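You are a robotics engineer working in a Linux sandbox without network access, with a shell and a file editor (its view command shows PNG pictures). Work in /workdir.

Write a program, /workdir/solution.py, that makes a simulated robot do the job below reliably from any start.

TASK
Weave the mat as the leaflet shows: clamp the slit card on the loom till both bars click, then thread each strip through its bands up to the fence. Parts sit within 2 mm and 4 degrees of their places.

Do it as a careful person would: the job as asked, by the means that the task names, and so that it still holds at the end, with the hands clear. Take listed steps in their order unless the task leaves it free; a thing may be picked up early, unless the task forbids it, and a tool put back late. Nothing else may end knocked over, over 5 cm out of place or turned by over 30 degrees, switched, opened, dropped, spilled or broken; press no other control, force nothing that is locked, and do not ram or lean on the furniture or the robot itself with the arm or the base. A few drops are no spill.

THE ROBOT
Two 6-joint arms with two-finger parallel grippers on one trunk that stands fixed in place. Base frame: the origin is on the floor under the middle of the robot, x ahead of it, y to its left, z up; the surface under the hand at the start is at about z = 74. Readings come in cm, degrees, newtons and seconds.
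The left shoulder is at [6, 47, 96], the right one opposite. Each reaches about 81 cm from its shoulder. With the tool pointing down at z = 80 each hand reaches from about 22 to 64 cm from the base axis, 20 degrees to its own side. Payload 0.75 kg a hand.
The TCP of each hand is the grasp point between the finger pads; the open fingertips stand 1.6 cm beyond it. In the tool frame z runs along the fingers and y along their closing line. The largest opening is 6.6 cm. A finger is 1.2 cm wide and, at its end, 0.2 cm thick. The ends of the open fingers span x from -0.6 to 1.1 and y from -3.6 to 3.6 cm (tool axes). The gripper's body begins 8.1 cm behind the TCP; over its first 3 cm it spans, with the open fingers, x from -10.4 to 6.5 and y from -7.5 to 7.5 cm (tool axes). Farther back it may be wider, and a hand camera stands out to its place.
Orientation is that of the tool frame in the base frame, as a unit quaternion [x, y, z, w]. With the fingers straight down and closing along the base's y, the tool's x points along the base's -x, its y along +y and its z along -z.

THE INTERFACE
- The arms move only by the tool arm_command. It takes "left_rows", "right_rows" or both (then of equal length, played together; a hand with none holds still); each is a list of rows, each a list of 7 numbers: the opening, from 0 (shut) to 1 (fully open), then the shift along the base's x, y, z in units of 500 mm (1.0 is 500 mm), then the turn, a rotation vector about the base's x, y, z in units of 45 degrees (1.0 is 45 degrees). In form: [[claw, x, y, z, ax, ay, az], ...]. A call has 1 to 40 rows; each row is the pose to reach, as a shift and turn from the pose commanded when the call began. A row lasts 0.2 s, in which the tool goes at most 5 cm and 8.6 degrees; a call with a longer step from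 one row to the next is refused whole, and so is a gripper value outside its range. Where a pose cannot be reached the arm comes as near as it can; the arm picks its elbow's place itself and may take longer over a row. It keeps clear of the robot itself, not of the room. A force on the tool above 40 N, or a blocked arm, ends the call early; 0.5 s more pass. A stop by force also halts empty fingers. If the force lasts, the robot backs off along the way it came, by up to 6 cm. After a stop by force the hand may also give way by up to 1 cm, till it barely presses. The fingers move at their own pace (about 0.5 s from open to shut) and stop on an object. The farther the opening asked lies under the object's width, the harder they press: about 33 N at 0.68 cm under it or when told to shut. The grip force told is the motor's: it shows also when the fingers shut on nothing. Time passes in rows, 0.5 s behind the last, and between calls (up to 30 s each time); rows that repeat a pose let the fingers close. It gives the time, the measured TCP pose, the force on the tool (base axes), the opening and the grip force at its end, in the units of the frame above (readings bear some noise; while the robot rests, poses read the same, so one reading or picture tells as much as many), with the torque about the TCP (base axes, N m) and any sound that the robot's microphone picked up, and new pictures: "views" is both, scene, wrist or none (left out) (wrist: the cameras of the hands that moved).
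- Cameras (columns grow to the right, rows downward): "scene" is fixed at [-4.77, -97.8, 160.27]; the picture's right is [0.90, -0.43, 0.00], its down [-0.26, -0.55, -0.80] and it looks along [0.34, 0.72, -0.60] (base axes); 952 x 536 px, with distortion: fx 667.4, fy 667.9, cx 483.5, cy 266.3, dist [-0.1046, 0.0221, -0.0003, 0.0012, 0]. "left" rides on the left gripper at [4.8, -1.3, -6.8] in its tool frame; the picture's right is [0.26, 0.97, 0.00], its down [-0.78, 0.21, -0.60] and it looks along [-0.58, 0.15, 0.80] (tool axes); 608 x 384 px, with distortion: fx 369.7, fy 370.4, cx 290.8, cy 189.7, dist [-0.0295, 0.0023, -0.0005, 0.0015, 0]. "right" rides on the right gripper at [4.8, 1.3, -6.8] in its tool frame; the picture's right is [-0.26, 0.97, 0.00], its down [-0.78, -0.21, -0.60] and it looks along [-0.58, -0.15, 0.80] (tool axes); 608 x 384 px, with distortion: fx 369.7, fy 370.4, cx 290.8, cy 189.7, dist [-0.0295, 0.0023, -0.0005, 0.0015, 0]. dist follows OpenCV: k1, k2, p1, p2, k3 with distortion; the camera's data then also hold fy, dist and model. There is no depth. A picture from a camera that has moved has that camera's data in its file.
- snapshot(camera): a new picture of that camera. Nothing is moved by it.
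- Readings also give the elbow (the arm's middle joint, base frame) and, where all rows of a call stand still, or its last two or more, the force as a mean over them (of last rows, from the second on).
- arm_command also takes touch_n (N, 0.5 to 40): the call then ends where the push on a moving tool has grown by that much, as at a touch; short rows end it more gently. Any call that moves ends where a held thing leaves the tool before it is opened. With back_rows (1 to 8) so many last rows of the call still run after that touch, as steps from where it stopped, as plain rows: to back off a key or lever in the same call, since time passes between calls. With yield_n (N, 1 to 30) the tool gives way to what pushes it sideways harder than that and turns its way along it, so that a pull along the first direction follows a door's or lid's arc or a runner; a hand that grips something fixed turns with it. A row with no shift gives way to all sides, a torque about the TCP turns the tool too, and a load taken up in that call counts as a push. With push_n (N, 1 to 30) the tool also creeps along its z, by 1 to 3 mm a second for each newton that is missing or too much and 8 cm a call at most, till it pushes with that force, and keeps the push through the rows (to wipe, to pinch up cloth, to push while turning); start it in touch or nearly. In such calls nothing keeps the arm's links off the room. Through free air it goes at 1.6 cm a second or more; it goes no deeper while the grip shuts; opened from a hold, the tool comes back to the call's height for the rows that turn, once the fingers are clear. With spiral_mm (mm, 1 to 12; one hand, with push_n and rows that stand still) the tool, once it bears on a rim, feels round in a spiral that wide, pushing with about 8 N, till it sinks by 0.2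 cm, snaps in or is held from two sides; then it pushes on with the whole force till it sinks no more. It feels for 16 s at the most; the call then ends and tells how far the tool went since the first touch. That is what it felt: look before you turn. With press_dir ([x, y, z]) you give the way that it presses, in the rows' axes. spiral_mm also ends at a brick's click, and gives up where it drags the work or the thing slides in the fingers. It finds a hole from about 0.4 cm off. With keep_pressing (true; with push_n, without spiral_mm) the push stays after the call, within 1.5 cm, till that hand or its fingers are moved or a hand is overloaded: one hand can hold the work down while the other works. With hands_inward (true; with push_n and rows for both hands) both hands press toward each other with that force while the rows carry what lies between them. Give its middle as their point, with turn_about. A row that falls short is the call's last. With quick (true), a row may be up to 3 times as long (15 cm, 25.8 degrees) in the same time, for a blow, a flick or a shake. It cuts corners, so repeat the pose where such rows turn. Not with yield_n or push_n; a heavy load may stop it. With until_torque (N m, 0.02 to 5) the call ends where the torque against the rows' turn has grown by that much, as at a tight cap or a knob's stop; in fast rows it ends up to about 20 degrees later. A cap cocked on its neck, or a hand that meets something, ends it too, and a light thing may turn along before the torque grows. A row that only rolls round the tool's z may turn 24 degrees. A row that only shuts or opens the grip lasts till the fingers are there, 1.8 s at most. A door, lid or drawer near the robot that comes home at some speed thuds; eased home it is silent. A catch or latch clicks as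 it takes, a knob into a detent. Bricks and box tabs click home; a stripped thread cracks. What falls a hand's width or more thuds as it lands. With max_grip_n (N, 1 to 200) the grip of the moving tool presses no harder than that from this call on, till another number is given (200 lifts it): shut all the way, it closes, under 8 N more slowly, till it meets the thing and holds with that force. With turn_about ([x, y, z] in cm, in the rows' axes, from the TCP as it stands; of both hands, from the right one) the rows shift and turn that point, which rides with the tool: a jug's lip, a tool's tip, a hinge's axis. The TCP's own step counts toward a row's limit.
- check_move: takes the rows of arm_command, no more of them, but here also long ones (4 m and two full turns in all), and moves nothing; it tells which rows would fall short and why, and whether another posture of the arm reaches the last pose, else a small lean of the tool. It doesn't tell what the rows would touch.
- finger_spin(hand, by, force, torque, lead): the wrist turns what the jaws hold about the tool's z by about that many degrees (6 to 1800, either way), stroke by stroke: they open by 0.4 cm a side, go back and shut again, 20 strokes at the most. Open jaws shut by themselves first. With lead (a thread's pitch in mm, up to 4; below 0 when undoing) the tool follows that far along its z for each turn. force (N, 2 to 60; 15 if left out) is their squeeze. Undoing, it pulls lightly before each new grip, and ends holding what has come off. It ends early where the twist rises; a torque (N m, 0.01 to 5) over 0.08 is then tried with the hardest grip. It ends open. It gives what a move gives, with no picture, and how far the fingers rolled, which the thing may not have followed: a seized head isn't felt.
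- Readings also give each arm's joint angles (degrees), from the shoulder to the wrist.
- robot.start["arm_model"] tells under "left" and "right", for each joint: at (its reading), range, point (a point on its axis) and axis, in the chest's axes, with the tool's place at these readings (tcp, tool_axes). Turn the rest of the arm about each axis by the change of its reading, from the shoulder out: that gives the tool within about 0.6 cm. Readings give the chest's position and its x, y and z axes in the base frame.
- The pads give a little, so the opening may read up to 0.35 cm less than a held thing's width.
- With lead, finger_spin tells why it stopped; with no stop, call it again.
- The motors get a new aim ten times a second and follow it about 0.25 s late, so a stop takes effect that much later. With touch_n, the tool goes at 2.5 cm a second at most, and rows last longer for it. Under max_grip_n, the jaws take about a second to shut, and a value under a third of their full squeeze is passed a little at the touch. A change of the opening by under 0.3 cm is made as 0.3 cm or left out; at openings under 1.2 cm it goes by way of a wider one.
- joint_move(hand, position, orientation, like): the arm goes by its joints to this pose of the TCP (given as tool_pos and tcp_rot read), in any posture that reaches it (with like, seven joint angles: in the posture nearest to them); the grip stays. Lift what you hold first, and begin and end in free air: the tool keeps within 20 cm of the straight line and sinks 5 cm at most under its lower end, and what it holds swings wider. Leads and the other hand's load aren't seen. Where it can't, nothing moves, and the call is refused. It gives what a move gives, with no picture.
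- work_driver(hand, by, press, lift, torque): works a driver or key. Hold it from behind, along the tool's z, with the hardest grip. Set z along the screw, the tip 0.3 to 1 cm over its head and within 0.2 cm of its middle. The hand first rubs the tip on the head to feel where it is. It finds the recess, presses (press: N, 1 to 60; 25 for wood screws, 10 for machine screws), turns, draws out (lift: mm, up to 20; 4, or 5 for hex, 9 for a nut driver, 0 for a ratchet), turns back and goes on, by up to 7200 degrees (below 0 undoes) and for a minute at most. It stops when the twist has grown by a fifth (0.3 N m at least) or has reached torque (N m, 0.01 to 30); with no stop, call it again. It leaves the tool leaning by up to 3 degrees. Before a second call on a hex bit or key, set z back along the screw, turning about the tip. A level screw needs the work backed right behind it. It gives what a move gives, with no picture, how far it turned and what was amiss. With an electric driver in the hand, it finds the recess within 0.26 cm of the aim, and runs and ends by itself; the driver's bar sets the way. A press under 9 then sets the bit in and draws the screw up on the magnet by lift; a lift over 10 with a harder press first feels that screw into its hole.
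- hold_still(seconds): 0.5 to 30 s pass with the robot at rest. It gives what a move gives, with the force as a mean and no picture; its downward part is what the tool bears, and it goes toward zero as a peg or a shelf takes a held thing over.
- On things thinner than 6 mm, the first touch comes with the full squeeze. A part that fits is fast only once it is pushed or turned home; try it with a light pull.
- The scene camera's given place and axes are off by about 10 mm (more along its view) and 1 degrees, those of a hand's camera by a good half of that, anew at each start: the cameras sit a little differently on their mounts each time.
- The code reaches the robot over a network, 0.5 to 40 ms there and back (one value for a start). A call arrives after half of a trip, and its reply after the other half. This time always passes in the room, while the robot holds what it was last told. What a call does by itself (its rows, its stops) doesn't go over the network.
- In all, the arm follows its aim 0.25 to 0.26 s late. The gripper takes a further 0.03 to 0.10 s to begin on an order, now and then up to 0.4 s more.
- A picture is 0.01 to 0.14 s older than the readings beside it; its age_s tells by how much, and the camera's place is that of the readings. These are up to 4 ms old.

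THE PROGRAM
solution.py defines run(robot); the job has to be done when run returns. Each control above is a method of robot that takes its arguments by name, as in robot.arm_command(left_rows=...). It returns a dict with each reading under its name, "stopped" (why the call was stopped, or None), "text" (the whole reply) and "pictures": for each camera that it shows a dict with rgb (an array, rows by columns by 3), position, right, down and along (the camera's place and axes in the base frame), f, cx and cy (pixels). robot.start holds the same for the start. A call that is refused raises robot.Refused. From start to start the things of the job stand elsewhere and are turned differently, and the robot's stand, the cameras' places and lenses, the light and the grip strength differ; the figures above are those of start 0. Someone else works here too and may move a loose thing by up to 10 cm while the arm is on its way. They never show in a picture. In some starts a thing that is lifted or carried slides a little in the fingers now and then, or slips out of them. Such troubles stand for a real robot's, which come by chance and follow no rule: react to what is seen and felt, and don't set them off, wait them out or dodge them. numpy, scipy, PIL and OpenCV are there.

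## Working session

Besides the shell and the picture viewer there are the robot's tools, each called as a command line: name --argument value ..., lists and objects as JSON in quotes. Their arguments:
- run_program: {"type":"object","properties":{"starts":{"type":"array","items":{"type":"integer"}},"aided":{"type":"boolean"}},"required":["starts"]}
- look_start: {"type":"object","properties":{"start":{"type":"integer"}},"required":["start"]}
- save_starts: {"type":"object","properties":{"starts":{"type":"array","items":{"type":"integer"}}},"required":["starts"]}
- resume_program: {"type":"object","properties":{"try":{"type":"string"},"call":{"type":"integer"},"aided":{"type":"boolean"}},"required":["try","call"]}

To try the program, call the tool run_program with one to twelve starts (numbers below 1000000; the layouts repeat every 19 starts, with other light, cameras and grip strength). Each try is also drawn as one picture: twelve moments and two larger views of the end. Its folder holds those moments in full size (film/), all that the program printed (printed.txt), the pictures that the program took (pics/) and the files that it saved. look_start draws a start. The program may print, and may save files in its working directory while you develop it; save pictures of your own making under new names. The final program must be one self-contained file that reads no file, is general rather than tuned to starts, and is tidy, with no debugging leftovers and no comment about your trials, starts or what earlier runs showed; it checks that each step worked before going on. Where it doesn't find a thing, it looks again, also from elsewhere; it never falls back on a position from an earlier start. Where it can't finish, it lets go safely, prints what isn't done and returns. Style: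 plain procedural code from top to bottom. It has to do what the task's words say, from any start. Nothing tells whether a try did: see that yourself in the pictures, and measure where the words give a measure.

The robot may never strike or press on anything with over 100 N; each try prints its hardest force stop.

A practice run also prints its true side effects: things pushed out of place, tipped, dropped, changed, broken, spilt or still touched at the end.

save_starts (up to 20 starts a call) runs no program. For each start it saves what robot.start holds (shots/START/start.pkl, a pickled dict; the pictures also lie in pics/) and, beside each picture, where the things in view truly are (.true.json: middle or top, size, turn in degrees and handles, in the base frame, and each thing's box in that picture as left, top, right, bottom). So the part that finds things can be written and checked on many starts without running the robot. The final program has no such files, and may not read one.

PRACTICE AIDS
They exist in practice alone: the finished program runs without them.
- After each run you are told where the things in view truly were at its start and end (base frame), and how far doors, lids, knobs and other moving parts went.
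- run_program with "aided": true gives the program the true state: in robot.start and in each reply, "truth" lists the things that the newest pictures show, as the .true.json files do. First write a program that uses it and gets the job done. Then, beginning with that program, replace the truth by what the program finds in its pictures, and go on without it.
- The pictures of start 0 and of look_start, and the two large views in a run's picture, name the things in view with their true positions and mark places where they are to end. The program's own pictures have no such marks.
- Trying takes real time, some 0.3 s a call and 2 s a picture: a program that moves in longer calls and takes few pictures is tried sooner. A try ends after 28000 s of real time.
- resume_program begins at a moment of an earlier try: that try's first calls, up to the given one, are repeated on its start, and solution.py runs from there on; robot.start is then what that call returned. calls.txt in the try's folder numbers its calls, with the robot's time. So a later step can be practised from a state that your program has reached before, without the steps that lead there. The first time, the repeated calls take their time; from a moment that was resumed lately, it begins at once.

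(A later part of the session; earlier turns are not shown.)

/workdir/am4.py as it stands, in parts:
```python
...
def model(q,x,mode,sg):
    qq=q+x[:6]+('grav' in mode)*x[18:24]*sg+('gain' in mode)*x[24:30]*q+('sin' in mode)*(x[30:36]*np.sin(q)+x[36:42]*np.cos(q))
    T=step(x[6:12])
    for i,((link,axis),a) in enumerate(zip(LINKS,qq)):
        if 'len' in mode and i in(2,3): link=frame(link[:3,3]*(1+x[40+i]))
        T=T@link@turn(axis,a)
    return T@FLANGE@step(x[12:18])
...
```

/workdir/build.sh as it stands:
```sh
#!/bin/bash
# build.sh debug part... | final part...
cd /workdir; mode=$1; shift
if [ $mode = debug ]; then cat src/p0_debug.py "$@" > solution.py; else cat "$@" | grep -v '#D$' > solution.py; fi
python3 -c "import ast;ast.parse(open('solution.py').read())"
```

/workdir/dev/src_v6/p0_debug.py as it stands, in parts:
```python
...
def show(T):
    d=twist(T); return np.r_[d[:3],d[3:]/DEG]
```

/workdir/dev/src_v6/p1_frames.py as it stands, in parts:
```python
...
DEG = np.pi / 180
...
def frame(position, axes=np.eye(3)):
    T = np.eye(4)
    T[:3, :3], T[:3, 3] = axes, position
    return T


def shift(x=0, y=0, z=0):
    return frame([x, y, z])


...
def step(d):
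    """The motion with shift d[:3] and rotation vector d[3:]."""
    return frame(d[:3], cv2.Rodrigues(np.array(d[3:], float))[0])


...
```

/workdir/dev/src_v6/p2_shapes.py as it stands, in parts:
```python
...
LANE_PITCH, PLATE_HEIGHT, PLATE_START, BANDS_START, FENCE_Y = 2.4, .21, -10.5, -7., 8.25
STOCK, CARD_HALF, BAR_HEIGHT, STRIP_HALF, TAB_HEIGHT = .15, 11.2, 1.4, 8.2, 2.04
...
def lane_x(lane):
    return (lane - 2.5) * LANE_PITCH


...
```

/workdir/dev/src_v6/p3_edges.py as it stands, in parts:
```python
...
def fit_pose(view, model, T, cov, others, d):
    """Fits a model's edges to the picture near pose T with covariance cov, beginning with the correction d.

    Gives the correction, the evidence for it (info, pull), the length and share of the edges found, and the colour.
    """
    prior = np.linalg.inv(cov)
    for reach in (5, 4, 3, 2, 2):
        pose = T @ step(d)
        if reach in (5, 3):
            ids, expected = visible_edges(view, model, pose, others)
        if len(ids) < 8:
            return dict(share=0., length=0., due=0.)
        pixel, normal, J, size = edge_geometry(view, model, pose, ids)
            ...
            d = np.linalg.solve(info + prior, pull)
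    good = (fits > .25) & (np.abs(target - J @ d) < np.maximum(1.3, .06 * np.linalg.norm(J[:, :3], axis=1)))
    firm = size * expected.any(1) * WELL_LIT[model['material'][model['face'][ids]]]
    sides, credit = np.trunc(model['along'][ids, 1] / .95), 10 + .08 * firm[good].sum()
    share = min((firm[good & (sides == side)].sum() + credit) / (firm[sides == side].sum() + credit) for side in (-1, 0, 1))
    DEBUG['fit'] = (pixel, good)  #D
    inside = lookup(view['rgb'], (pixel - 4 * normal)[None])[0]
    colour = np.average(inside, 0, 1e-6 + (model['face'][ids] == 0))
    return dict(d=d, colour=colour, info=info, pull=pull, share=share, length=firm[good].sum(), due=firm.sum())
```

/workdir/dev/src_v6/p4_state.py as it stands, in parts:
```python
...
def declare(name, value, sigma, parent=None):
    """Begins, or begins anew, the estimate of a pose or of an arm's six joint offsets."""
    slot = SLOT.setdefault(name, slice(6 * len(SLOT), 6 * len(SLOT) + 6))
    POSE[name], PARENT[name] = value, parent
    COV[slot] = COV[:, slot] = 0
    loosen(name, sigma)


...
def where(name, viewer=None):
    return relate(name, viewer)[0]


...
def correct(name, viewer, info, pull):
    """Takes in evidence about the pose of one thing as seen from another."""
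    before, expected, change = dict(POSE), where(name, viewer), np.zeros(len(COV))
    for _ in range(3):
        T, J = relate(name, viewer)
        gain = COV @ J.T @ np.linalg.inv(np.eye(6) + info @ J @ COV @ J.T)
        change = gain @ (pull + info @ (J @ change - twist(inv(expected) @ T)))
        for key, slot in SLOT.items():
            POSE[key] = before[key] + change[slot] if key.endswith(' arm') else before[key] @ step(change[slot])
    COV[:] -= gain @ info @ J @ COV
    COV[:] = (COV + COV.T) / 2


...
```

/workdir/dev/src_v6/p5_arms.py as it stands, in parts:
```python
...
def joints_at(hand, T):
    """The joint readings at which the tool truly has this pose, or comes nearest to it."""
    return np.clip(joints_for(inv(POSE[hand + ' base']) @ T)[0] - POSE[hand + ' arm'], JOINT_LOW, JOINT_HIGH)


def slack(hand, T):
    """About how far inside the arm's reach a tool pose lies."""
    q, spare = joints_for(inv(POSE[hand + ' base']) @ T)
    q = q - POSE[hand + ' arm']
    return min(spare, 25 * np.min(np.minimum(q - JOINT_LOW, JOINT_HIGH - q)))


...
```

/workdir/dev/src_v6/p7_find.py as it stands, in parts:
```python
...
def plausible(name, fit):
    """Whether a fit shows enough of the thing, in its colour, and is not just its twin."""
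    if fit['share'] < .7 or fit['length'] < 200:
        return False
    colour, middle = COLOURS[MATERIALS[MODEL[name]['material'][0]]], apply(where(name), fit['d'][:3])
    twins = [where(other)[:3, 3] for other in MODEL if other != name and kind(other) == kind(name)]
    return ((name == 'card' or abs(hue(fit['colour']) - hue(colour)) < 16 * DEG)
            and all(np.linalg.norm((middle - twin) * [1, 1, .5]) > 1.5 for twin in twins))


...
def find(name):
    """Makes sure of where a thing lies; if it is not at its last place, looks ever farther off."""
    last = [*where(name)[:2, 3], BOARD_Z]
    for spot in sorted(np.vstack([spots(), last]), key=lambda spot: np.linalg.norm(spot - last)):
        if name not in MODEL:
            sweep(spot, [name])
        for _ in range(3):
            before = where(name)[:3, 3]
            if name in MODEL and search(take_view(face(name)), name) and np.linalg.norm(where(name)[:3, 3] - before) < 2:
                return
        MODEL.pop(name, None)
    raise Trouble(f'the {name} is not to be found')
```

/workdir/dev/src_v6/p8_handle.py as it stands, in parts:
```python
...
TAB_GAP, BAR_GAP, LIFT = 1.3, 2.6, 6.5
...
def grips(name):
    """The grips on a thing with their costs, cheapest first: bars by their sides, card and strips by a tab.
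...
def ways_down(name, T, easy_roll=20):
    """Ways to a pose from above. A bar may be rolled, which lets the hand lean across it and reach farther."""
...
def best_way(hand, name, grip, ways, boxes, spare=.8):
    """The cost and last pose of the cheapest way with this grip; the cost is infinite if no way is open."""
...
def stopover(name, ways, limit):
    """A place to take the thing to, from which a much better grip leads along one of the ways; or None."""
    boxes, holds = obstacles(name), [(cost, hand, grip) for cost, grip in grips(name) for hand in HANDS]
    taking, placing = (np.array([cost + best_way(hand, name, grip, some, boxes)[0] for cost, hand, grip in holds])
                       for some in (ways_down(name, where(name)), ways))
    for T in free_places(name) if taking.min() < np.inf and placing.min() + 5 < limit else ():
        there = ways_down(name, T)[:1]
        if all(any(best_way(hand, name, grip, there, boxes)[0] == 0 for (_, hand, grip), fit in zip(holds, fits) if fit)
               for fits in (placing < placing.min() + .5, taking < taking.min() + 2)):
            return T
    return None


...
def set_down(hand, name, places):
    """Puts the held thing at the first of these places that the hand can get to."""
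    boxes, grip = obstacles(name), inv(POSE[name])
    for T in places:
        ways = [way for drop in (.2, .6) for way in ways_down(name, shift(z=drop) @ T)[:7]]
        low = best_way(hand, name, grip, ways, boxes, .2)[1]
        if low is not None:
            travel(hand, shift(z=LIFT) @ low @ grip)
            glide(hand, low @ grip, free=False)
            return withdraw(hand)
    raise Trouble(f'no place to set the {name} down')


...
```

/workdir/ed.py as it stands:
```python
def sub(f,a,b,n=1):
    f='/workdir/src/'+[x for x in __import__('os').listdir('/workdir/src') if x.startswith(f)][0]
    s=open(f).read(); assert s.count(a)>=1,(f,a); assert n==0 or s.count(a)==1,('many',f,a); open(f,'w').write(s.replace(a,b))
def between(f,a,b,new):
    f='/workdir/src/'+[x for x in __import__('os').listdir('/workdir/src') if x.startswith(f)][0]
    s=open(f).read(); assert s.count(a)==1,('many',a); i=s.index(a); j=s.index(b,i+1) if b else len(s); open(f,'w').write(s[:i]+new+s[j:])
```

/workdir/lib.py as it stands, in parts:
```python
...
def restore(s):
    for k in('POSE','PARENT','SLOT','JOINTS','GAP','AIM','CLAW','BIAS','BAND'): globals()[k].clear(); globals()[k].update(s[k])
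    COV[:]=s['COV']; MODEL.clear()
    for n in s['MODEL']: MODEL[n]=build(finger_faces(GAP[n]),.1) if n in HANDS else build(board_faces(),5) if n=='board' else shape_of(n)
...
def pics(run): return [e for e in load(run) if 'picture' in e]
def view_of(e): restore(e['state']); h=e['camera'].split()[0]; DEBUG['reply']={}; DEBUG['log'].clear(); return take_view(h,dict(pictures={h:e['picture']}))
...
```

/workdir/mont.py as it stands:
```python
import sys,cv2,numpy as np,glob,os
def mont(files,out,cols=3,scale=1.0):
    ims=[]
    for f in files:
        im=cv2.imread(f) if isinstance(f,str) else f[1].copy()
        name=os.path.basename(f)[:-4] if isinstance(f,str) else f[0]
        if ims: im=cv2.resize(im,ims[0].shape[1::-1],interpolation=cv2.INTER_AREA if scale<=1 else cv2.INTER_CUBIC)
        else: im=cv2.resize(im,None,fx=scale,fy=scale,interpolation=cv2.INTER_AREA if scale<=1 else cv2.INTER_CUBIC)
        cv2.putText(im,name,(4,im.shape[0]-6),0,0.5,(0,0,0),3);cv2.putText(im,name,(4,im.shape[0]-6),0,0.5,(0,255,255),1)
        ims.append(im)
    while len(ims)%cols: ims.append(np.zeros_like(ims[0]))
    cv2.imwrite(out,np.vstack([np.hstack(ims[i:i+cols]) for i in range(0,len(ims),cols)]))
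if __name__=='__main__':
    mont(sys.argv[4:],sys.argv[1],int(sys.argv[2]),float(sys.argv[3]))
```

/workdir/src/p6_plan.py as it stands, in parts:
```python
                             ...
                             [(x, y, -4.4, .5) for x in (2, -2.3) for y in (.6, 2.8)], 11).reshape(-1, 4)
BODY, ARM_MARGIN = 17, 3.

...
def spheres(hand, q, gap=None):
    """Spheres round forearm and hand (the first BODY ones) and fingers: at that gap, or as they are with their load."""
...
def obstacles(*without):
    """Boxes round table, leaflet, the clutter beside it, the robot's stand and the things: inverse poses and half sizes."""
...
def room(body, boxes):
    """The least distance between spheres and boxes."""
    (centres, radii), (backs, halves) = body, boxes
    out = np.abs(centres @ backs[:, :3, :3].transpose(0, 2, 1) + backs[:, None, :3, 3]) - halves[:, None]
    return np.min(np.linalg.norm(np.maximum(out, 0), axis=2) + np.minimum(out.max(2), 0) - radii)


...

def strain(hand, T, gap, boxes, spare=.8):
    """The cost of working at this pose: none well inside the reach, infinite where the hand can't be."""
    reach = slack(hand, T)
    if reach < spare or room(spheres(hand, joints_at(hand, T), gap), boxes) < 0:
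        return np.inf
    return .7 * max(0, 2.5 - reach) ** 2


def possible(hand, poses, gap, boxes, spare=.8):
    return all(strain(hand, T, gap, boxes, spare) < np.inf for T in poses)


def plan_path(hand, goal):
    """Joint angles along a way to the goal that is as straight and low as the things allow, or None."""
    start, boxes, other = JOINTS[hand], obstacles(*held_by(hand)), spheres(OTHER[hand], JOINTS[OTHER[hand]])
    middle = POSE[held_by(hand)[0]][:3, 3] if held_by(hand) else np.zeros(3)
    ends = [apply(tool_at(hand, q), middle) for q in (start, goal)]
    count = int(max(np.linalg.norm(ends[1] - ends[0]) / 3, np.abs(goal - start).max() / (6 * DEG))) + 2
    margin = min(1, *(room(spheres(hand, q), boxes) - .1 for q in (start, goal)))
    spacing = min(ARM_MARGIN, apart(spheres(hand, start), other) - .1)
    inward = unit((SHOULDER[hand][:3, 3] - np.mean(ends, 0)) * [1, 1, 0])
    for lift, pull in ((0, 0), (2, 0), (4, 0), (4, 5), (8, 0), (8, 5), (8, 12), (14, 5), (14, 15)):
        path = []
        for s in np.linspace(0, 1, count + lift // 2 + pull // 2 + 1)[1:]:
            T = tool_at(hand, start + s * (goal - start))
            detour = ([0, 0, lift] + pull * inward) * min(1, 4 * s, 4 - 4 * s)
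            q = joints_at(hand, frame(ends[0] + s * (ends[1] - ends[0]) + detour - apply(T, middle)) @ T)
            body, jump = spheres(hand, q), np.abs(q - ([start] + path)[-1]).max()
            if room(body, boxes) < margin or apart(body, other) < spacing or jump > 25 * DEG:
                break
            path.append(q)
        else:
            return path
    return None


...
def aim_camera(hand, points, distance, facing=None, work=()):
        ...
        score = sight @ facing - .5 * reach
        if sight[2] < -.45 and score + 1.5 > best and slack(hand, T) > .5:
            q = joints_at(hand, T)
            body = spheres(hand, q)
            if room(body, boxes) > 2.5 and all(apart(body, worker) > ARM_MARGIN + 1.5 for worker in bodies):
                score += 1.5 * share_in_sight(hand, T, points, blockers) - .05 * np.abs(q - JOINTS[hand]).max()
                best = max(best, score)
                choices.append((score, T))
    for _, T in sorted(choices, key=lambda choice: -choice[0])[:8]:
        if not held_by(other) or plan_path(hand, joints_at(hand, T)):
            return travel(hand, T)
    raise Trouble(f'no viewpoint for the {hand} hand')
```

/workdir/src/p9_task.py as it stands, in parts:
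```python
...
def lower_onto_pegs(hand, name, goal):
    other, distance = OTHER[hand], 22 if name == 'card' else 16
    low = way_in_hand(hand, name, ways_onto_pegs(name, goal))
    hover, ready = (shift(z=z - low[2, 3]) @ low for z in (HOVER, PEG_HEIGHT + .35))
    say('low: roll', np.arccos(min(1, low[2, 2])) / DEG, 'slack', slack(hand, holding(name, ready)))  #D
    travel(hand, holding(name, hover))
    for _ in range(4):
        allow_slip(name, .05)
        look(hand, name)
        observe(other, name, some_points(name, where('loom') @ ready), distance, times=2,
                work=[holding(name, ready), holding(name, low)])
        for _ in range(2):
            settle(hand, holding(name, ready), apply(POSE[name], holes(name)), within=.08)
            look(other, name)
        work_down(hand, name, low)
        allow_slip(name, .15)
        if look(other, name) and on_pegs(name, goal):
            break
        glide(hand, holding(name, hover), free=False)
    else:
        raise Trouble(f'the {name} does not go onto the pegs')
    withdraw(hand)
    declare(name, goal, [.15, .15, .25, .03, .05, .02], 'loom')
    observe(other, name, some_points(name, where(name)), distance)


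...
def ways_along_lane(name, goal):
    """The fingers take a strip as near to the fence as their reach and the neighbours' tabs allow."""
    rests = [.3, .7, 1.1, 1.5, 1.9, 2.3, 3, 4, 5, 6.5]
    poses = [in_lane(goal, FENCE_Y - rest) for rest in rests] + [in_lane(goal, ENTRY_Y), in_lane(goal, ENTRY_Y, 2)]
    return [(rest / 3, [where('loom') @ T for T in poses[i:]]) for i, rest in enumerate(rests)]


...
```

```bash
cd /workdir; export OPENBLAS_NUM_THREADS=1; cat > t21.py <<'E'
import lib
from lib import *
e=[e for e in pics('012_start4') if e['n']==697][0]; v=view_of(e)
name='yellow 2'
declare(name,frame([61.86,-27.86,74.72])@step([0,0,0,.32*DEG,-.11*DEG,-2.36*DEG]),np.zeros(6))
goal=shift(lane_x(5), FENCE_Y - STRIP_HALF, PLATE_HEIGHT)
print(show(where('board')),show(where('loom')))
boxes=obstacles(name)
for c,g in grips(name)[:8]:
    T=where(name)@g
    b=spheres('right',joints_at('right',T),TAB_GAP)
    rs=[room(b,(boxes[0][i:i+1],boxes[1][i:i+1])) for i in range(len(boxes[0]))]
    print(c,best_way('right',name,g,ways_down(name,where(name)),boxes)[0],best_way('right',name,g,ways_along_lane(name,goal),boxes)[0],np.argmin(rs),min(rs))
for run in ('012_start0','012_start4','012_start8','012_start3','012_start15','012_start10'):
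    P=pics(run)
    for e in (P[25],P[80],P[-1]): restore(e['state']); print(run,show(where('board')),show(where('loom')))
E
python3 t21.py
```

```text
[51.19 -6.47 74.89 -0.08 -0.02  0.28] [51.23 -6.4  77.65 -0.1  -0.09  0.13]
0.0 inf 1.9687776901296452 3 -0.06694660844049682
0.0 inf 1.5278301286219047 3 -0.054655040709196245
0.027777777777777776 inf 4.039859984243031 3 -0.25091369413381126
0.027777777777777776 inf 0.8630964193096362 3 -0.05178286038604307
0.027777777777777776 inf 0.4879328995945446 3 -0.06060075482125804
0.027777777777777776 inf 2.8892150233205984 3 -0.16363158038163922
0.1111111111111111 inf inf 3 1.1678464681265432
0.1111111111111111 inf 0.09999999999999999 3 -0.1067188398593441
012_start0 [46.7   3.17 74.87 -0.03  0.02 -0.58] [46.7   3.18 77.67 -0.03  0.02 -0.58]
012_start0 [46.82  3.3  74.88 -0.02 -0.05 -0.42] [46.79  3.31 77.69  0.   -0.07 -0.43]
012_start0 [47.11  3.56 74.87 -0.   -0.02 -0.23] [47.18  3.53 77.71 -0.07 -0.19 -0.38]
012_start4 [50.95 -6.45 74.88 -0.04 -0.03  0.23] [50.95 -6.44 77.68 -0.04 -0.03  0.23]
012_start4 [51.16 -6.49 74.88 -0.08 -0.04  0.26] [51.19 -6.43 77.63 -0.03 -0.16  0.18]
012_start4 [51.18 -6.5  74.88 -0.08 -0.02  0.27] [51.22 -6.42 77.65 -0.11 -0.07  0.11]
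012_start8 [50.97  3.94 74.88 -0.13 -0.04  0.55] [50.95  3.96 77.7  -0.05 -0.22  0.46]
012_start8 [51.02  4.   74.88 -0.1  -0.1   0.6 ] [50.99  4.07 77.67 -0.1  -0.14  0.65]
012_start8 [51.    4.04 74.88 -0.14 -0.1   0.59] [50.97  4.13 77.68 -0.11 -0.13  0.67]
012_start3 [40.38  8.91 74.89 -0.06 -0.1   0.36] [40.38  8.91 77.69 -0.06 -0.1   0.36]
012_start3 [40.52  8.94 74.88 -0.09 -0.03  0.41] [40.5   9.01 77.65 -0.09 -0.1   0.31]
012_start3 [40.71  8.83 74.88 -0.1  -0.05  0.45] [40.68  8.88 77.63 -0.1  -0.04  0.37]
012_start15 [50.8  -5.7  74.91 -0.02  0.15  0.36] [50.81 -5.69 77.71 -0.02  0.15  0.36]
012_start15 [50.73 -5.84 74.91 -0.09  0.06  0.21] [50.71 -5.87 77.71 -0.09 -0.04  0.23]
012_start15 [50.76 -5.88 74.91 -0.04  0.1   0.2 ] [50.73 -5.85 77.68  0.06  0.2   0.1 ]
012_start10 [45.53 -6.59 74.9   0.01 -0.06 -0.21] [45.53 -6.59 77.7   0.01 -0.06 -0.21]
012_start10 [45.49 -6.49 74.89 -0.03 -0.07 -0.26] [45.44 -6.52 77.67 -0.04 -0.08 -0.17]
012_start10 [45.49 -6.28 74.88 -0.03 -0.06 -0.18] [45.49 -6.27 77.68  0.   -0.01 -0.19]
```

```bash
cd /workdir; export OPENBLAS_NUM_THREADS=1; python3 - <<'E'
from ed import *
sub('p3','''    return dict(d=d, colour=colour, info=info, pull=pull, share=share, length=firm[good].sum(), due=firm.sum())''',
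'''    extent = model['size'][ids[good]].sum() / model['size'][model['face'] == 0].sum()
    return dict(d=d, info=info, pull=pull, share=share, length=firm[good].sum(), due=firm.sum(), extent=extent, colour=colour)''')
sub('p3','''    Gives the correction, the evidence for it (info, pull), the length and share of the edges found, and the colour.
''','''    Gives the correction, the evidence for it (info, pull), the colour, and how much edge was found: its length in
    pixels, its share of what was due, and its extent against the thing's outline.
''')
sub('p7',"if fit['share'] < .7 or fit['length'] < 200:","if fit['share'] < (.68 if name == 'loom' else .75) or fit['length'] < 200 or fit['extent'] < .6:")
sub('p7','''        for _ in range(3):
            before''','''        for _ in range(4):
            before''')
sub('p7','- before) < 2:','- before) < 1:')
between('p6','def strain(','def plan_path','''def strain(hand, T, gap, boxes, spare=.8):
    """The cost of working at this pose: none well inside the reach, high where the hand may brush against
    something, infinite where it can't be."""
    reach = slack(hand, T)
    overlap = -room(spheres(hand, joints_at(hand, T), gap), boxes) if reach >= spare else np.inf
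    return np.inf if overlap > .8 else .7 * max(0, 2.5 - reach) ** 2 + BRUSHING * (1 + overlap) * (overlap > 0)


def possible(hand, poses, gap, boxes, spare=.8):
    return all(strain(hand, T, gap, boxes, spare) < BRUSHING for T in poses)


''')
sub('p6','BODY, ARM_MARGIN = 17, 3.','BODY, ARM_MARGIN, BRUSHING = 17, 3., 50')
sub('p6','key=lambda choice: -choice[0])[:8]:','key=lambda choice: -choice[0]):')
sub('p8','if taking.min() < np.inf and placing.min() + 5 < limit else ():','if taking.min() + placing.min() + 4 < limit else ():')
sub('p8','''        low = best_way(hand, name, grip, ways, boxes, .2)[1]
        if low is not None:''','''        cost, low = best_way(hand, name, grip, ways, boxes, .2)
        if cost < BRUSHING:''')
E
cat t8.py; time python3 t8.py "range(19)" | cut -c1-200 | tail -45
```

```text
# offline planning check on true layouts
import lib
from lib import *
lib.say=lambda *a:0
def true_state(n,dK=(0,0)):
    r=fresh(n); cnt={}
    for t in r.truth:
        m=t['name']
        if 'yaw' not in t: continue
        T=shift(*dK)@frame(t['centre'][:2]+[max(t['foot_top_z'][0],74.5)])@turn('z',(t['yaw']+90)*DEG)
        k={'slit card':'card','clamp bar':'bar','weaving loom':'loom'}.get(m,m.split()[0] if m.endswith('strip') else None)
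        if not k: continue
        if k=='loom': T=T@shift(0,.5,2.8)
        cnt[k]=cnt.get(k,0)+1; name=k if k in('loom','card') else f'{k} {cnt[k]}'
        declare(name,T,np.zeros(6)); MODEL[name]=shape_of(name)
    attach('board',None)
if __name__=='__main__':
  for n in eval(sys.argv[1]):
    true_state(n,eval(sys.argv[2]) if len(sys.argv)>2 else (0,0)); out=[]; t0=time.time()
    jobs=[('card',np.eye(4),ways_onto_pegs)]+[('bar',shift(x,0,STOCK),ways_onto_pegs) for x in(PEG_X,-PEG_X)]+[(c,shift(lane_x(l),.05,.21),ways_along_lane) for c in LANES for l in LANES[c]]
    for sort,goal,ways in jobs:
        name=easiest(sort,ways,goal)
        if name not in MODEL: out.append(name+' ?'); MODEL[name]=shape_of(name)
        else:
            W=ways(name,goal); p=plan_grip(name,W); s=''
            if p["cost"]>8:
                try: T=stopover(name,W,p["cost"]); T=where(name) if T is None else T; declare(name,T,np.zeros(6)); p=plan_grip(name,W); s='VIA '
                except Trouble: out.append('FAIL '+name)
            if p['cost']<np.inf:
                c,last=best_way(p['hand'],name,p['grip'],W,obstacles(name)); L=inv(where('loom')@goal)@last
                s+='%s%d'%(p['hand'][0].upper(),round(np.arccos(-p['grip'][2,2])/DEG))
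                if sort=='bar': s+='/y%.0f/r%d/p%d'%(abs(apply(p['grip'],[.35,0,1.6])[1]),abs(round(show(p['roll'])[4])),round(np.arccos(min(1,L[2,2]))/DEG))
                elif sort!='card': s+='/%.1f'%-L[1,3]
                out.append(s+'(%.1f)'%p['cost'])
        declare(name,goal,np.zeros(6),'loom'); PLACED[name]=goal
    print(n,where('loom')[:2,3],' '.join(out),'%.0fs'%(time.time()-t0),flush=True)
0 [45.5  3.6] L0(0.0) L25/y2/r0/p0(0.9) R10/y2/r4/p0(0.3) R0/0.3(0.1) R5/0.3(0.1) R0/0.3(0.1) R10/0.3(0.3) R0/0.3(0.1) R15/0.7(0.6) 3s
1 [45.5 -1.4] L0(0.0) R40/y0/r0/p0(1.8) L5/y0/r8/p0(0.2) R0/0.3(0.1) R0/0.3(0.1) R0/0.3(0.1) R0/0.3(0.1) R0/0.3(0.1) R5/0.3(0.1) 4s
2 [55.5 -1.4] L15(0.2) VIA R40/y6/r0/p20(19.6) L15/y4/r28/p0(3.2) R0/0.3(0.1) R20/0.3(0.5) R5/0.3(0.1) R20/2.3(1.2) R15/0.3(0.3) R25/2.3(1.5) 10s
3 [40.5  8.6] L0(0.0) L5/y0/r0/p0(0.0) R10/y0/r4/p0(0.2) R0/0.3(0.1) R5/0.3(0.2) R0/0.3(0.1) R15/0.3(0.3) R0/0.3(0.1) R15/1.5(0.9) 3s
4 [50.5 -6.4] L20(0.4) R20/y6/r12/p4(3.5) L20/y2/r20/p0(1.7) R0/0.3(0.1) R0/0.3(0.1) R0/0.3(0.1) R5/0.3(0.1) R0/0.3(0.1) R10/0.3(0.2) 6s
5 [50.5  8.6] L15(0.3) L35/y2/r12/p0(2.1) R25/y2/r24/p0(2.3) R15/0.3(0.3) R25/3.0(1.7) R15/1.9(0.9) R20/6.5(2.7) R20/2.3(1.2) VIA R30/5.0(2.8) 8s
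6 [45.5 -6.4] L10(0.1) R20/y2/r0/p0(0.6) L15/y0/r12/p0(0.6) R0/0.3(0.1) R0/0.3(0.1) R0/0.3(0.1) R15/1.5(0.9) R0/0.3(0.1) R0/0.3(0.1) 3s
7 [45.5  3.6] L0(0.0) L25/y2/r0/p0(0.9) R5/y0/r12/p0(0.4) R0/0.3(0.1) R5/0.3(0.1) R0/0.3(0.1) R10/0.3(0.3) R0/0.3(0.1) R15/0.7(0.6) 4s
8 [50.5  3.6] L0(0.0) L35/y4/r12/p4(3.6) R10/y2/r20/p0(1.3) R0/0.3(0.1) R15/0.3(0.5) R5/0.3(0.1) R20/1.9(1.1) R15/0.3(0.3) R25/2.3(1.5) 7s
9 [50.5  3.6] L0(0.0) L35/y4/r12/p4(3.6) R10/y2/r20/p0(1.3) R0/0.3(0.1) R15/0.3(0.5) R5/0.3(0.1) R20/1.9(1.1) R15/0.3(0.3) R25/2.3(1.5) 7s
10 [45.5 -6.4] L10(0.1) R20/y2/r0/p0(0.6) L15/y0/r12/p0(0.6) R0/0.3(0.1) R0/0.3(0.1) R0/0.3(0.1) R0/0.3(0.1) R0/0.3(0.1) R0/0.3(0.1) 3s
11 [50.5  3.6] L0(0.0) L35/y4/r12/p4(3.6) R10/y2/r20/p0(1.3) R0/0.3(0.1) R15/0.3(0.5) R5/0.3(0.1) R20/1.9(1.1) R15/0.3(0.3) R25/2.3(1.5) 7s
12 [45.5 -1.4] L0(0.0) R40/y0/r0/p0(1.8) L5/y0/r8/p0(0.2) R0/0.3(0.1) R0/0.3(0.1) R0/0.3(0.1) R0/0.3(0.1) R0/0.3(0.1) R5/0.3(0.1) 4s
13 [50.5  3.6] L0(0.0) L35/y4/r12/p4(3.6) R10/y2/r20/p0(1.3) R0/0.3(0.1) R15/0.3(0.5) R5/0.3(0.1) R20/1.9(1.1) R15/0.3(0.3) R25/2.3(1.5) 7s
14 [45.5 -1.4] L0(0.0) R20/y4/r0/p4(1.8) L5/y0/r8/p0(0.2) R0/0.3(0.1) R0/0.3(0.1) R0/0.3(0.1) R0/0.3(0.1) R0/0.3(0.1) R5/0.3(0.1) 4s
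15 [50.5 -6.4] L20(0.4) R20/y6/r12/p4(3.5) L25/y2/r16/p0(1.5) R0/0.3(0.1) R0/0.3(0.1) R0/0.3(0.1) R0/0.3(0.1) R0/0.3(0.1) R10/0.3(0.2) 6s
16 [50.5  3.6] L0(0.0) L35/y4/r12/p4(3.6) R10/y2/r20/p0(1.3) R0/0.3(0.1) R15/0.3(0.5) R5/0.3(0.1) R20/1.9(1.1) R15/0.3(0.3) R25/2.3(1.5) 7s
17 [40.5 -6.4] L5(0.0) R10/y0/r0/p0(0.1) L5/y0/r4/p0(0.1) R0/0.3(0.1) R0/0.3(0.1) R0/0.3(0.1) R0/0.3(0.1) R0/0.3(0.1) R0/0.3(0.1) 2s
18 [40.5 -6.4] L5(0.0) R10/y0/r0/p0(0.1) L5/y0/r4/p0(0.1) R0/0.3(0.1) R0/0.3(0.1) R0/0.3(0.1) R0/0.3(0.1) R0/0.3(0.1) R0/0.3(0.1) 2s
real	1m43.861s
user	1m43.525s
sys	0m0.149s
```

```bash
cd /workdir; export OPENBLAS_NUM_THREADS=1; rm -rf dev/src_v7; cp -r src dev/src_v7; timeout 500 python3 fake.py "[7]" | tail -3 | cut -c1-200; ./build.sh debug src/p[1-9]*.py
```

```text
The mat is woven.
7 calls 434 pics 122 robot 971 cpu 76
```

run_program --starts '[2,5,1,6,9,11,13,14]' --aided true

```text
start 2: the program ran to its end; ended at 1419 s after 701 calls; force stops 0; side effects: none; picture: runs/015_start2/film.png
truly, at the start (base frame, cm): slit card middle [55.5, 19.6, 75.9], turned -88.0 degrees; red card strip middle [56.4, -22.6, 75.9], turned -88.0 degrees; blue card strip middle [42.0, -22.6, 75.9], turned -90.0 degrees; yellow card strip middle [66.0, -22.6, 75.9], turned -92.0 degrees; red card strip middle [46.8, -22.6, 75.9], turned -88.0 degrees; blue card strip middle [61.2, -22.6, 75.9], turned -90.0 degrees; yellow card strip middle [34.7, -16.7, 75.0], turned 100.0 degrees; clamp bar middle [71.0, 19.6, 75.6], turned -93.0 degrees; clamp bar middle [71.0, -22.4, 75.6], turned -87.0 degrees; weaving loom middle [55.5, -1.9, 76.9], turned -90.0 degrees; yellow painting t-shirt middle [68.2, -42.5, 79.2], its own corners (two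 of the hem, then the upper outer ends) [[79.2, -40.0, 79.5], [78.9, -47.5, 78.9], [71.0, -49.2, 79.1], [71.2, -36.2, 79.2]], the middle of its top edge [79.3, -42.3, 79.1], 28% lying open; folded yellow t-shirt middle [69.0, -43.4, 77.1], turned -89.0 degrees; folded yellow t-shirt middle [70.0, -43.0, 75.0], turned -91.0 degrees; weaving board middle [66.5, -1.4, 74.4], turned -90.0 degrees; white wavy ring middle [64.0, -61.8, 74.5], turned -38.0 degrees
truly, at the end (base frame, cm): slit card middle [55.6, -1.3, 78.7], turned -90.0 degrees; red card strip middle [56.7, -1.3, 78.8], turned -90.0 degrees; blue card strip middle [51.9, -1.3, 78.8], turned -90.0 degrees; yellow card strip middle [54.3, -1.3, 78.8], turned -90.0 degrees; red card strip middle [49.5, -1.3, 78.8], turned -90.0 degrees; blue card strip middle [59.1, -1.3, 78.8], turned -90.0 degrees; yellow card strip middle [61.6, -1.3, 78.8], turned -90.0 degrees; clamp bar middle [64.1, -1.4, 78.6], turned -90.0 degrees; clamp bar middle [46.9, -1.4, 78.6], turned -90.0 degrees; yellow painting t-shirt middle [68.2, -42.5, 79.2], its own corners (two of the hem, then the upper outer ends) [[79.2, -40.0, 79.5], [78.9, -47.5, 78.9], [71.0, -49.2, 79.1], [71.2, -36.2, 79.2]], the middle of its top edge [79.3, -42.3, 79.1], 28% lying open
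Mishap: no grip takes the bar 1 to its place
Mishap: no grip takes the bar 1 to its place
Mishap: the right arm was stopped: stopped in row 9 (right hand): the held thing left the tool; the commanded pose is now the measured one
The mat is woven.

start 5: the program ran to its end; ended at 1457 s after 672 calls; force stops 0; side effects: none; picture: runs/015_start5/film.png
truly, at the start (base frame, cm): slit card middle [51.5, 28.6, 75.9], turned 91.0 degrees; red card strip middle [51.4, -12.6, 75.9], turned -88.0 degrees; blue card strip middle [29.0, -20.6, 75.0], turned -87.0 degrees; yellow card strip middle [61.0, -12.6, 75.9], turned -92.0 degrees; red card strip middle [31.5, 2.3, 75.7], turned -105.0 degrees; blue card strip middle [39.2, -17.3, 75.9], turned 92.0 degrees; yellow card strip middle [46.6, -12.6, 75.9], turned -92.0 degrees; clamp bar middle [66.0, 29.6, 75.6], turned -93.0 degrees; clamp bar middle [66.0, -12.4, 75.6], turned -87.0 degrees; weaving loom middle [50.5, 8.1, 76.9], turned -90.0 degrees; yellow painting t-shirt middle [63.2, -32.5, 79.2], its own corners (two of the hem, then the upper outer ends) [[74.2, -30.0, 79.5], [73.9, -37.5, 78.9], [66.0, -39.2, 79.1], [66.2, -26.2, 79.2]], the middle of its top edge [74.3, -32.3, 79.1], 28% lying open; weaving board middle [61.5, 8.6, 74.4], turned -90.0 degrees; folded yellow t-shirt middle [64.0, -33.4, 77.1], turned -89.0 degrees; folded yellow t-shirt middle [65.0, -33.0, 75.0], turned -91.0 degrees
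truly, at the end (base frame, cm): slit card middle [50.5, 8.7, 78.7], turned -90.0 degrees; red card strip middle [44.5, 8.6, 78.8], turned -90.0 degrees; blue card strip middle [54.1, 8.7, 78.8], turned -90.0 degrees; yellow card strip middle [56.5, 8.7, 78.8], turned -90.0 degrees; red card strip middle [51.7, 8.6, 78.8], turned -90.0 degrees; blue card strip middle [46.9, 8.6, 78.8], turned -90.0 degrees; yellow card strip middle [49.3, 8.7, 78.8], turned -90.0 degrees; clamp bar middle [59.1, 8.6, 78.6], turned -90.0 degrees; clamp bar middle [41.9, 8.6, 78.6], turned -90.0 degrees; yellow painting t-shirt middle [63.2, -32.5, 79.2], its own corners (two of the hem, then the upper outer ends) [[74.2, -30.0, 79.5], [73.9, -37.5, 78.9], [66.0, -39.2, 79.1], [66.2, -26.2, 79.2]], the middle of its top edge [74.3, -32.3, 79.1], 28% lying open; white wavy ring middle [59.0, -51.8, 74.5], turned -38.0 degrees; folded yellow t-shirt middle [64.0, -33.4, 77.1], turned -89.0 degrees; weaving loom middle [50.5, 8.1, 76.9], turned -90.0 degrees; folded yellow t-shirt middle [65.0, -33.0, 75.0], turned -91.0 degrees
Mishap: the bar 2 has been moved
The mat is woven.

start 1: the program ran to its end; ended at 1473 s after 734 calls; force stops 0; side effects: none; picture: runs/015_start1/film.png
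truly, at the start (base frame, cm): slit card middle [45.5, 19.6, 75.9], turned -88.0 degrees; red card strip middle [46.4, -22.6, 75.9], turned -88.0 degrees; blue card strip middle [29.0, -10.7, 75.9], turned 91.0 degrees; yellow card strip middle [56.0, -22.6, 75.9], turned -92.0 degrees; red card strip middle [36.8, -22.6, 75.9], turned -88.0 degrees; blue card strip middle [51.2, -22.6, 75.9], turned -90.0 degrees; yellow card strip middle [41.6, -22.6, 75.9], turned -92.0 degrees; clamp bar middle [61.0, 19.6, 75.6], turned -93.0 degrees; clamp bar middle [61.0, -22.4, 75.6], turned -87.0 degrees; weaving loom middle [45.5, -1.9, 76.9], turned -90.0 degrees; weaving board middle [56.5, -1.4, 74.4], turned -90.0 degrees; mat leaflet middle [74.9, -1.4, 88.2], turned -90.0 degrees
truly, at the end (base frame, cm): slit card middle [45.5, -1.3, 78.7], turned -90.0 degrees; red card strip middle [46.7, -1.3, 78.8], turned -90.0 degrees; blue card strip middle [49.1, -1.3, 78.8], turned -90.0 degrees; yellow card strip middle [51.4, -1.2, 78.8], turned -90.0 degrees; red card strip middle [39.4, -1.3, 78.8], turned -89.0 degrees; blue card strip middle [41.9, -1.3, 78.8], turned -89.0 degrees; yellow card strip middle [44.3, -1.3, 78.8], turned -90.0 degrees; clamp bar middle [54.0, -1.3, 78.6], turned -90.0 degrees; clamp bar middle [36.8, -1.4, 78.6], turned 91.0 degrees; yellow painting t-shirt middle [58.2, -42.5, 79.2], its own corners (two of the hem, then the upper outer ends) [[69.2, -40.0, 79.5], [68.9, -47.5, 78.9], [61.0, -49.2, 79.1], [61.3, -36.2, 79.2]], the middle of its top edge [69.3, -42.3, 79.1], 28% lying open; folded yellow t-shirt middle [59.0, -43.4, 77.1], turned -89.0 degrees; folded yellow t-shirt middle [60.0, -43.0, 75.0], turned -91.0 degrees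; white wavy ring middle [54.0, -61.7, 74.5], turned -38.0 degrees; weaving loom middle [45.4, -1.8, 76.9], turned -90.0 degrees
Mishap: the blue 2 has been moved
Mishap: the yellow 1 has been moved
Mishap: the yellow 1 has been moved
The mat is woven.

start 6: the program ran to its end; ended at 1387 s after 677 calls; force stops 0; side effects: none; picture: runs/015_start6/film.png
truly, at the start (base frame, cm): slit card middle [45.5, 14.6, 75.9], turned -88.0 degrees; red card strip middle [46.4, -27.6, 75.9], turned -88.0 degrees; blue card strip middle [25.3, -27.3, 75.0], turned -99.0 degrees; yellow card strip middle [56.0, -27.6, 75.9], turned -92.0 degrees; red card strip middle [32.8, -37.2, 75.8], turned -84.0 degrees; blue card strip middle [51.2, -27.6, 75.9], turned -90.0 degrees; yellow card strip middle [41.6, -27.6, 75.9], turned -92.0 degrees; clamp bar middle [61.0, 14.6, 75.6], turned -93.0 degrees; clamp bar middle [61.0, -27.4, 75.6], turned -87.0 degrees; weaving loom middle [45.5, -6.9, 76.9], turned -90.0 degrees; yellow painting t-shirt middle [58.2, -47.5, 79.2], its own corners (two of the hem, then the upper outer ends) [[69.2, -45.0, 79.5], [68.9, -52.5, 78.9], [61.0, -54.2, 79.1], [61.2, -41.2, 79.2]], the middle of its top edge [69.3, -47.3, 79.1], 28% lying open; folded yellow t-shirt middle [59.0, -48.4, 77.1], turned -89.0 degrees; folded yellow t-shirt middle [60.0, -48.0, 75.0], turned -91.0 degrees; weaving board middle [56.5, -6.4, 74.4], turned -90.0 degrees; white wavy ring middle [54.0, -66.8, 74.5], turned -38.0 degrees
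truly, at the end (base frame, cm): slit card middle [45.5, -6.3, 78.7], turned -90.0 degrees; red card strip middle [39.4, -6.3, 78.8], turned -90.0 degrees; blue card strip middle [49.1, -6.3, 78.8], turned -90.0 degrees; yellow card strip middle [51.5, -6.3, 78.8], turned -90.0 degrees; red card strip middle [46.7, -6.3, 78.8], turned -90.0 degrees; blue card strip middle [42.0, -6.3, 78.8], turned -90.0 degrees; yellow card strip middle [44.4, -6.3, 78.8], turned -90.0 degrees; clamp bar middle [36.9, -6.4, 78.6], turned -90.0 degrees; clamp bar middle [54.1, -6.4, 78.6], turned -90.0 degrees; yellow painting t-shirt middle [58.2, -47.5, 79.2], its own corners (two of the hem, then the upper outer ends) [[69.2, -45.0, 79.5], [68.9, -52.5, 78.9], [61.0, -54.2, 79.1], [61.2, -41.2, 79.2]], the middle of its top edge [69.3, -47.3, 79.1], 28% lying open; folded yellow t-shirt middle [59.0, -48.4, 77.1], turned -89.0 degrees; folded yellow t-shirt middle [60.0, -48.0, 75.0], turned -91.0 degrees; weaving loom middle [45.5, -6.9, 76.9], turned -90.0 degrees; white wavy ring middle [54.0, -66.8, 74.5], turned -38.0 degrees
Mishap: the yellow 1 has been moved
Mishap: the yellow 1 has been moved
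The mat is woven.

start 9: the program ran to its end; ended at 1098 s after 476 calls; force stops 0; side effects: none; picture: runs/015_start9/film.png
truly, at the start (base frame, cm): slit card middle [50.5, 24.6, 75.9], turned -88.0 degrees; red card strip middle [31.1, -13.8, 75.5], turned 97.0 degrees; blue card strip middle [37.0, -17.6, 75.9], turned -90.0 degrees; yellow card strip middle [61.0, -17.6, 75.9], turned -92.0 degrees; red card strip middle [39.9, -24.4, 75.9], turned -90.0 degrees; blue card strip middle [56.2, -17.6, 75.9], turned -90.0 degrees; yellow card strip middle [46.6, -17.6, 75.9], turned -92.0 degrees; clamp bar middle [66.0, 24.6, 75.6], turned -93.0 degrees; clamp bar middle [66.0, -17.4, 75.6], turned -87.0 degrees; weaving loom middle [50.5, 3.1, 76.9], turned -90.0 degrees; weaving board middle [61.5, 3.6, 74.4], turned -90.0 degrees; yellow painting t-shirt middle [63.2, -37.5, 79.2], its own corners (two of the hem, then the upper outer ends) [[74.2, -35.0, 79.5], [73.9, -42.5, 78.9], [66.0, -44.2, 79.1], [66.2, -31.2, 79.2]], the middle of its top edge [74.3, -37.3, 79.1], 28% lying open
truly, at the end (base frame, cm): slit card middle [50.5, 3.6, 78.7], turned -90.0 degrees; red card strip middle [31.0, -13.8, 75.5], turned 97.0 degrees; blue card strip middle [37.0, -17.6, 75.9], turned -90.0 degrees; yellow card strip middle [61.0, -17.6, 75.9], turned -92.0 degrees; red card strip middle [40.0, -24.4, 75.9], turned -90.0 degrees; blue card strip middle [56.2, -17.6, 75.9], turned -90.0 degrees; yellow card strip middle [46.6, -17.6, 75.9], turned -92.0 degrees; clamp bar middle [59.1, 3.6, 78.6], turned -90.0 degrees; clamp bar middle [41.9, 3.6, 78.6], turned -90.0 degrees; yellow painting t-shirt middle [63.2, -37.5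, 79.2], its own corners (two of the hem, then the upper outer ends) [[74.2, -35.0, 79.5], [73.9, -42.5, 78.9], [66.0, -44.2, 79.1], [66.2, -31.2, 79.2]], the middle of its top edge [74.3, -37.3, 79.1], 28% lying open; folded yellow t-shirt middle [64.0, -38.4, 77.1], turned -89.0 degrees; folded yellow t-shirt middle [65.0, -38.0, 75.0], turned -91.0 degrees; white wavy ring middle [59.0, -56.8, 74.5], turned -38.0 degrees
Mishap: the bar 1 has been moved
Mishap: the bar 1 is not in the fingers
Mishap: the bar 1 is not in the fingers
Mishap: the bar 1 is not in the fingers
Mishap: the bar 1 is not in the fingers
Mishap: the red 1 has been moved
Mishap: the red 1 has been moved
Mishap: the red 1 has been moved
Mishap: the red 1 has been moved
Mishap: the red 1 is not in the fingers
Mishap: the red 1 has been moved
Mishap: the red 1 is not in the fingers
Not done: red strip in lane 1; red strip in lane 4; blue strip in lane 2; blue strip in lane 5; yellow strip in lane 3; yellow strip in lane 6

start 11: the program ran to its end; ended at 1468 s after 702 calls; force stops 0; side effects: none; picture: runs/015_start11/film.png
truly, at the start (base frame, cm): slit card middle [50.5, 24.6, 75.9], turned -88.0 degrees; red card strip middle [51.4, -17.6, 75.9], turned -88.0 degrees; blue card strip middle [31.4, -25.1, 75.6], turned 78.0 degrees; yellow card strip middle [61.0, -17.6, 75.9], turned -92.0 degrees; red card strip middle [41.8, -17.6, 75.9], turned -88.0 degrees; blue card strip middle [56.2, -17.6, 75.9], turned -90.0 degrees; yellow card strip middle [33.4, -4.1, 75.9], turned -70.0 degrees; clamp bar middle [66.0, 24.6, 75.6], turned -93.0 degrees; clamp bar middle [66.0, -17.4, 75.6], turned -87.0 degrees; yellow painting t-shirt middle [63.2,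 -37.5, 79.2], its own corners (two of the hem, then the upper outer ends) [[74.2, -35.0, 79.5], [73.9, -42.5, 78.9], [66.0, -44.2, 79.1], [66.2, -31.2, 79.2]], the middle of its top edge [74.3, -37.3, 79.1], 28% lying open; weaving loom middle [50.5, 3.1, 76.9], turned -90.0 degrees; folded yellow t-shirt middle [64.0, -38.4, 77.1], turned -89.0 degrees; folded yellow t-shirt middle [65.0, -38.0, 75.0], turned -91.0 degrees; weaving board middle [61.5, 3.6, 74.4], turned -90.0 degrees; white wavy ring middle [59.0, -56.8, 74.5], turned -38.0 degrees
truly, at the end (base frame, cm): slit card middle [50.5, 3.7, 78.7], turned -90.0 degrees; red card strip middle [44.4, 3.6, 78.8], turned -90.0 degrees; blue card strip middle [54.2, 3.6, 78.8], turned -90.0 degrees; yellow card strip middle [49.3, 3.6, 78.8], turned -90.0 degrees; red card strip middle [51.7, 3.6, 78.8], turned -90.0 degrees; blue card strip middle [46.9, 3.6, 78.8], turned -90.0 degrees; yellow card strip middle [56.5, 3.6, 78.8], turned -90.0 degrees; clamp bar middle [59.1, 3.6, 78.6], turned -90.0 degrees; clamp bar middle [41.9, 3.6, 78.6], turned -90.0 degrees; yellow painting t-shirt middle [63.2, -37.5, 79.2], its own corners (two of the hem, then the upper outer ends) [[74.2, -35.0, 79.5], [73.9, -42.5, 78.9], [66.0, -44.2, 79.1], [66.2, -31.2, 79.2]], the middle of its top edge [74.3, -37.3, 79.1], 28% lying open; folded yellow t-shirt middle [64.0, -38.4, 77.1], turned -89.0 degrees; folded yellow t-shirt middle [65.0, -38.0, 75.0], turned -91.0 degrees; white wavy ring middle [59.0, -56.8, 74.5], turned -38.0 degrees
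Mishap: the bar 2 has been moved
The mat is woven.

start 13: the program ran to its end; ended at 1365 s after 668 calls; force stops 0; side effects: none; picture: runs/015_start13/film.png
truly, at the start (base frame, cm): slit card middle [50.5, 24.6, 75.9], turned -88.0 degrees; red card strip middle [51.4, -17.6, 75.9], turned -88.0 degrees; blue card strip middle [38.4, -17.4, 75.9], turned 83.0 degrees; yellow card strip middle [61.0, -17.6, 75.9], turned -92.0 degrees; red card strip middle [30.0, -25.5, 75.0], turned 90.0 degrees; blue card strip middle [56.2, -17.6, 75.9], turned -90.0 degrees; yellow card strip middle [46.6, -17.6, 75.9], turned -92.0 degrees; clamp bar middle [66.0, 24.6, 75.6], turned -93.0 degrees; clamp bar middle [66.0, -17.4, 75.6], turned -87.0 degrees; weaving loom middle [50.5, 3.1, 76.9], turned -90.0 degrees; weaving board middle [61.5, 3.6, 74.4], turned -90.0 degrees; yellow painting t-shirt middle [63.2, -37.5, 79.2], its own corners (two of the hem, then the upper outer ends) [[74.2, -35.0, 79.5], [73.9, -42.5, 78.9], [66.0, -44.2, 79.1], [66.2, -31.2, 79.2]], the middle of its top edge [74.3, -37.3, 79.1], 28% lying open; folded yellow t-shirt middle [64.0, -38.4, 77.1], turned -89.0 degrees; folded yellow t-shirt middle [65.0, -38.0, 75.0], turned -91.0 degrees
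truly, at the end (base frame, cm): slit card middle [50.4, 3.7, 78.7], turned -90.0 degrees; red card strip middle [44.5, 3.7, 78.8], turned -90.0 degrees; blue card strip middle [54.1, 3.7, 78.8], turned -90.0 degrees; yellow card strip middle [56.4, 3.7, 78.8], turned -90.0 degrees; red card strip middle [51.7, 3.7, 78.8], turned -90.0 degrees; blue card strip middle [46.9, 3.7, 78.8], turned -90.0 degrees; yellow card strip middle [49.3, 3.7, 78.8], turned -90.0 degrees; clamp bar middle [59.1, 3.6, 78.6], turned -90.0 degrees; clamp bar middle [41.9, 3.6, 78.6], turned -90.0 degrees; yellow painting t-shirt middle [63.2, -37.5, 79.2], its own corners (two of the hem, then the upper outer ends) [[74.2, -35.0, 79.5], [73.9, -42.5, 78.9], [66.0, -44.2, 79.1], [66.2, -31.2, 79.2]], the middle of its top edge [74.3, -37.3, 79.1], 28% lying open; folded yellow t-shirt middle [64.0, -38.4, 77.1], turned -89.0 degrees; folded yellow t-shirt middle [65.0, -38.0, 75.0], turned -91.0 degrees; white wavy ring middle [59.0, -56.8, 74.5], turned -38.0 degrees
Mishap: the card has been moved
The mat is woven.

start 14: the program ran to its end; ended at 1349 s after 652 calls; force stops 0; side effects: none; picture: runs/015_start14/film.png
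truly, at the start (base frame, cm): slit card middle [45.5, 19.6, 75.9], turned -88.0 degrees; red card strip middle [46.4, -22.6, 75.9], turned -88.0 degrees; blue card strip middle [27.1, -8.6, 75.9], turned -62.0 degrees; yellow card strip middle [56.0, -22.6, 75.9], turned -92.0 degrees; red card strip middle [35.3, -34.4, 75.6], turned 93.0 degrees; blue card strip middle [51.2, -22.6, 75.9], turned -90.0 degrees; yellow card strip middle [41.6, -22.6, 75.9], turned -92.0 degrees; clamp bar middle [61.0, 19.6, 75.6], turned -93.0 degrees; clamp bar middle [61.0, -22.4, 75.6], turned -87.0 degrees; weaving loom middle [45.5, -1.9, 76.9], turned -90.0 degrees; weaving board middle [56.5, -1.4, 74.4], turned -90.0 degrees; yellow painting t-shirt middle [58.2, -42.5, 79.2], its own corners (two of the hem, then the upper outer ends) [[69.2, -40.0, 79.5], [68.9, -47.5, 78.9], [61.0, -49.2, 79.1], [61.2, -36.2, 79.2]], the middle of its top edge [69.3, -42.3, 79.1], 28% lying open; folded yellow t-shirt middle [59.0, -43.4, 77.1], turned -89.0 degrees; folded yellow t-shirt middle [60.0, -43.0, 75.0], turned -91.0 degrees
truly, at the end (base frame, cm): slit card middle [45.4, -1.3, 78.7], turned -90.0 degrees; red card strip middle [46.6, -1.3, 78.8], turned -90.0 degrees; blue card strip middle [49.0, -1.3, 78.8], turned -90.0 degrees; yellow card strip middle [51.4, -1.3, 78.8], turned -90.0 degrees; red card strip middle [39.4, -1.3, 78.8], turned -90.0 degrees; blue card strip middle [41.8, -1.3, 78.8], turned -90.0 degrees; yellow card strip middle [44.3, -1.4, 78.8], turned -90.0 degrees; clamp bar middle [36.9, -1.4, 78.6], turned -90.0 degrees; clamp bar middle [54.1, -1.4, 78.6], turned -90.0 degrees; yellow painting t-shirt middle [58.2, -42.5, 79.2], its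 own corners (two of the hem, then the upper outer ends) [[69.2, -40.0, 79.5], [68.9, -47.5, 78.9], [61.0, -49.2, 79.1], [61.2, -36.2, 79.2]], the middle of its top edge [69.3, -42.3, 79.1], 28% lying open; folded yellow t-shirt middle [59.0, -43.4, 77.1], turned -89.0 degrees; folded yellow t-shirt middle [60.0, -43.0, 75.0], turned -91.0 degrees; white wavy ring middle [54.0, -61.8, 74.5], turned -38.0 degrees; weaving loom middle [45.5, -1.9, 76.9], turned -90.0 degrees
The mat is woven.
```

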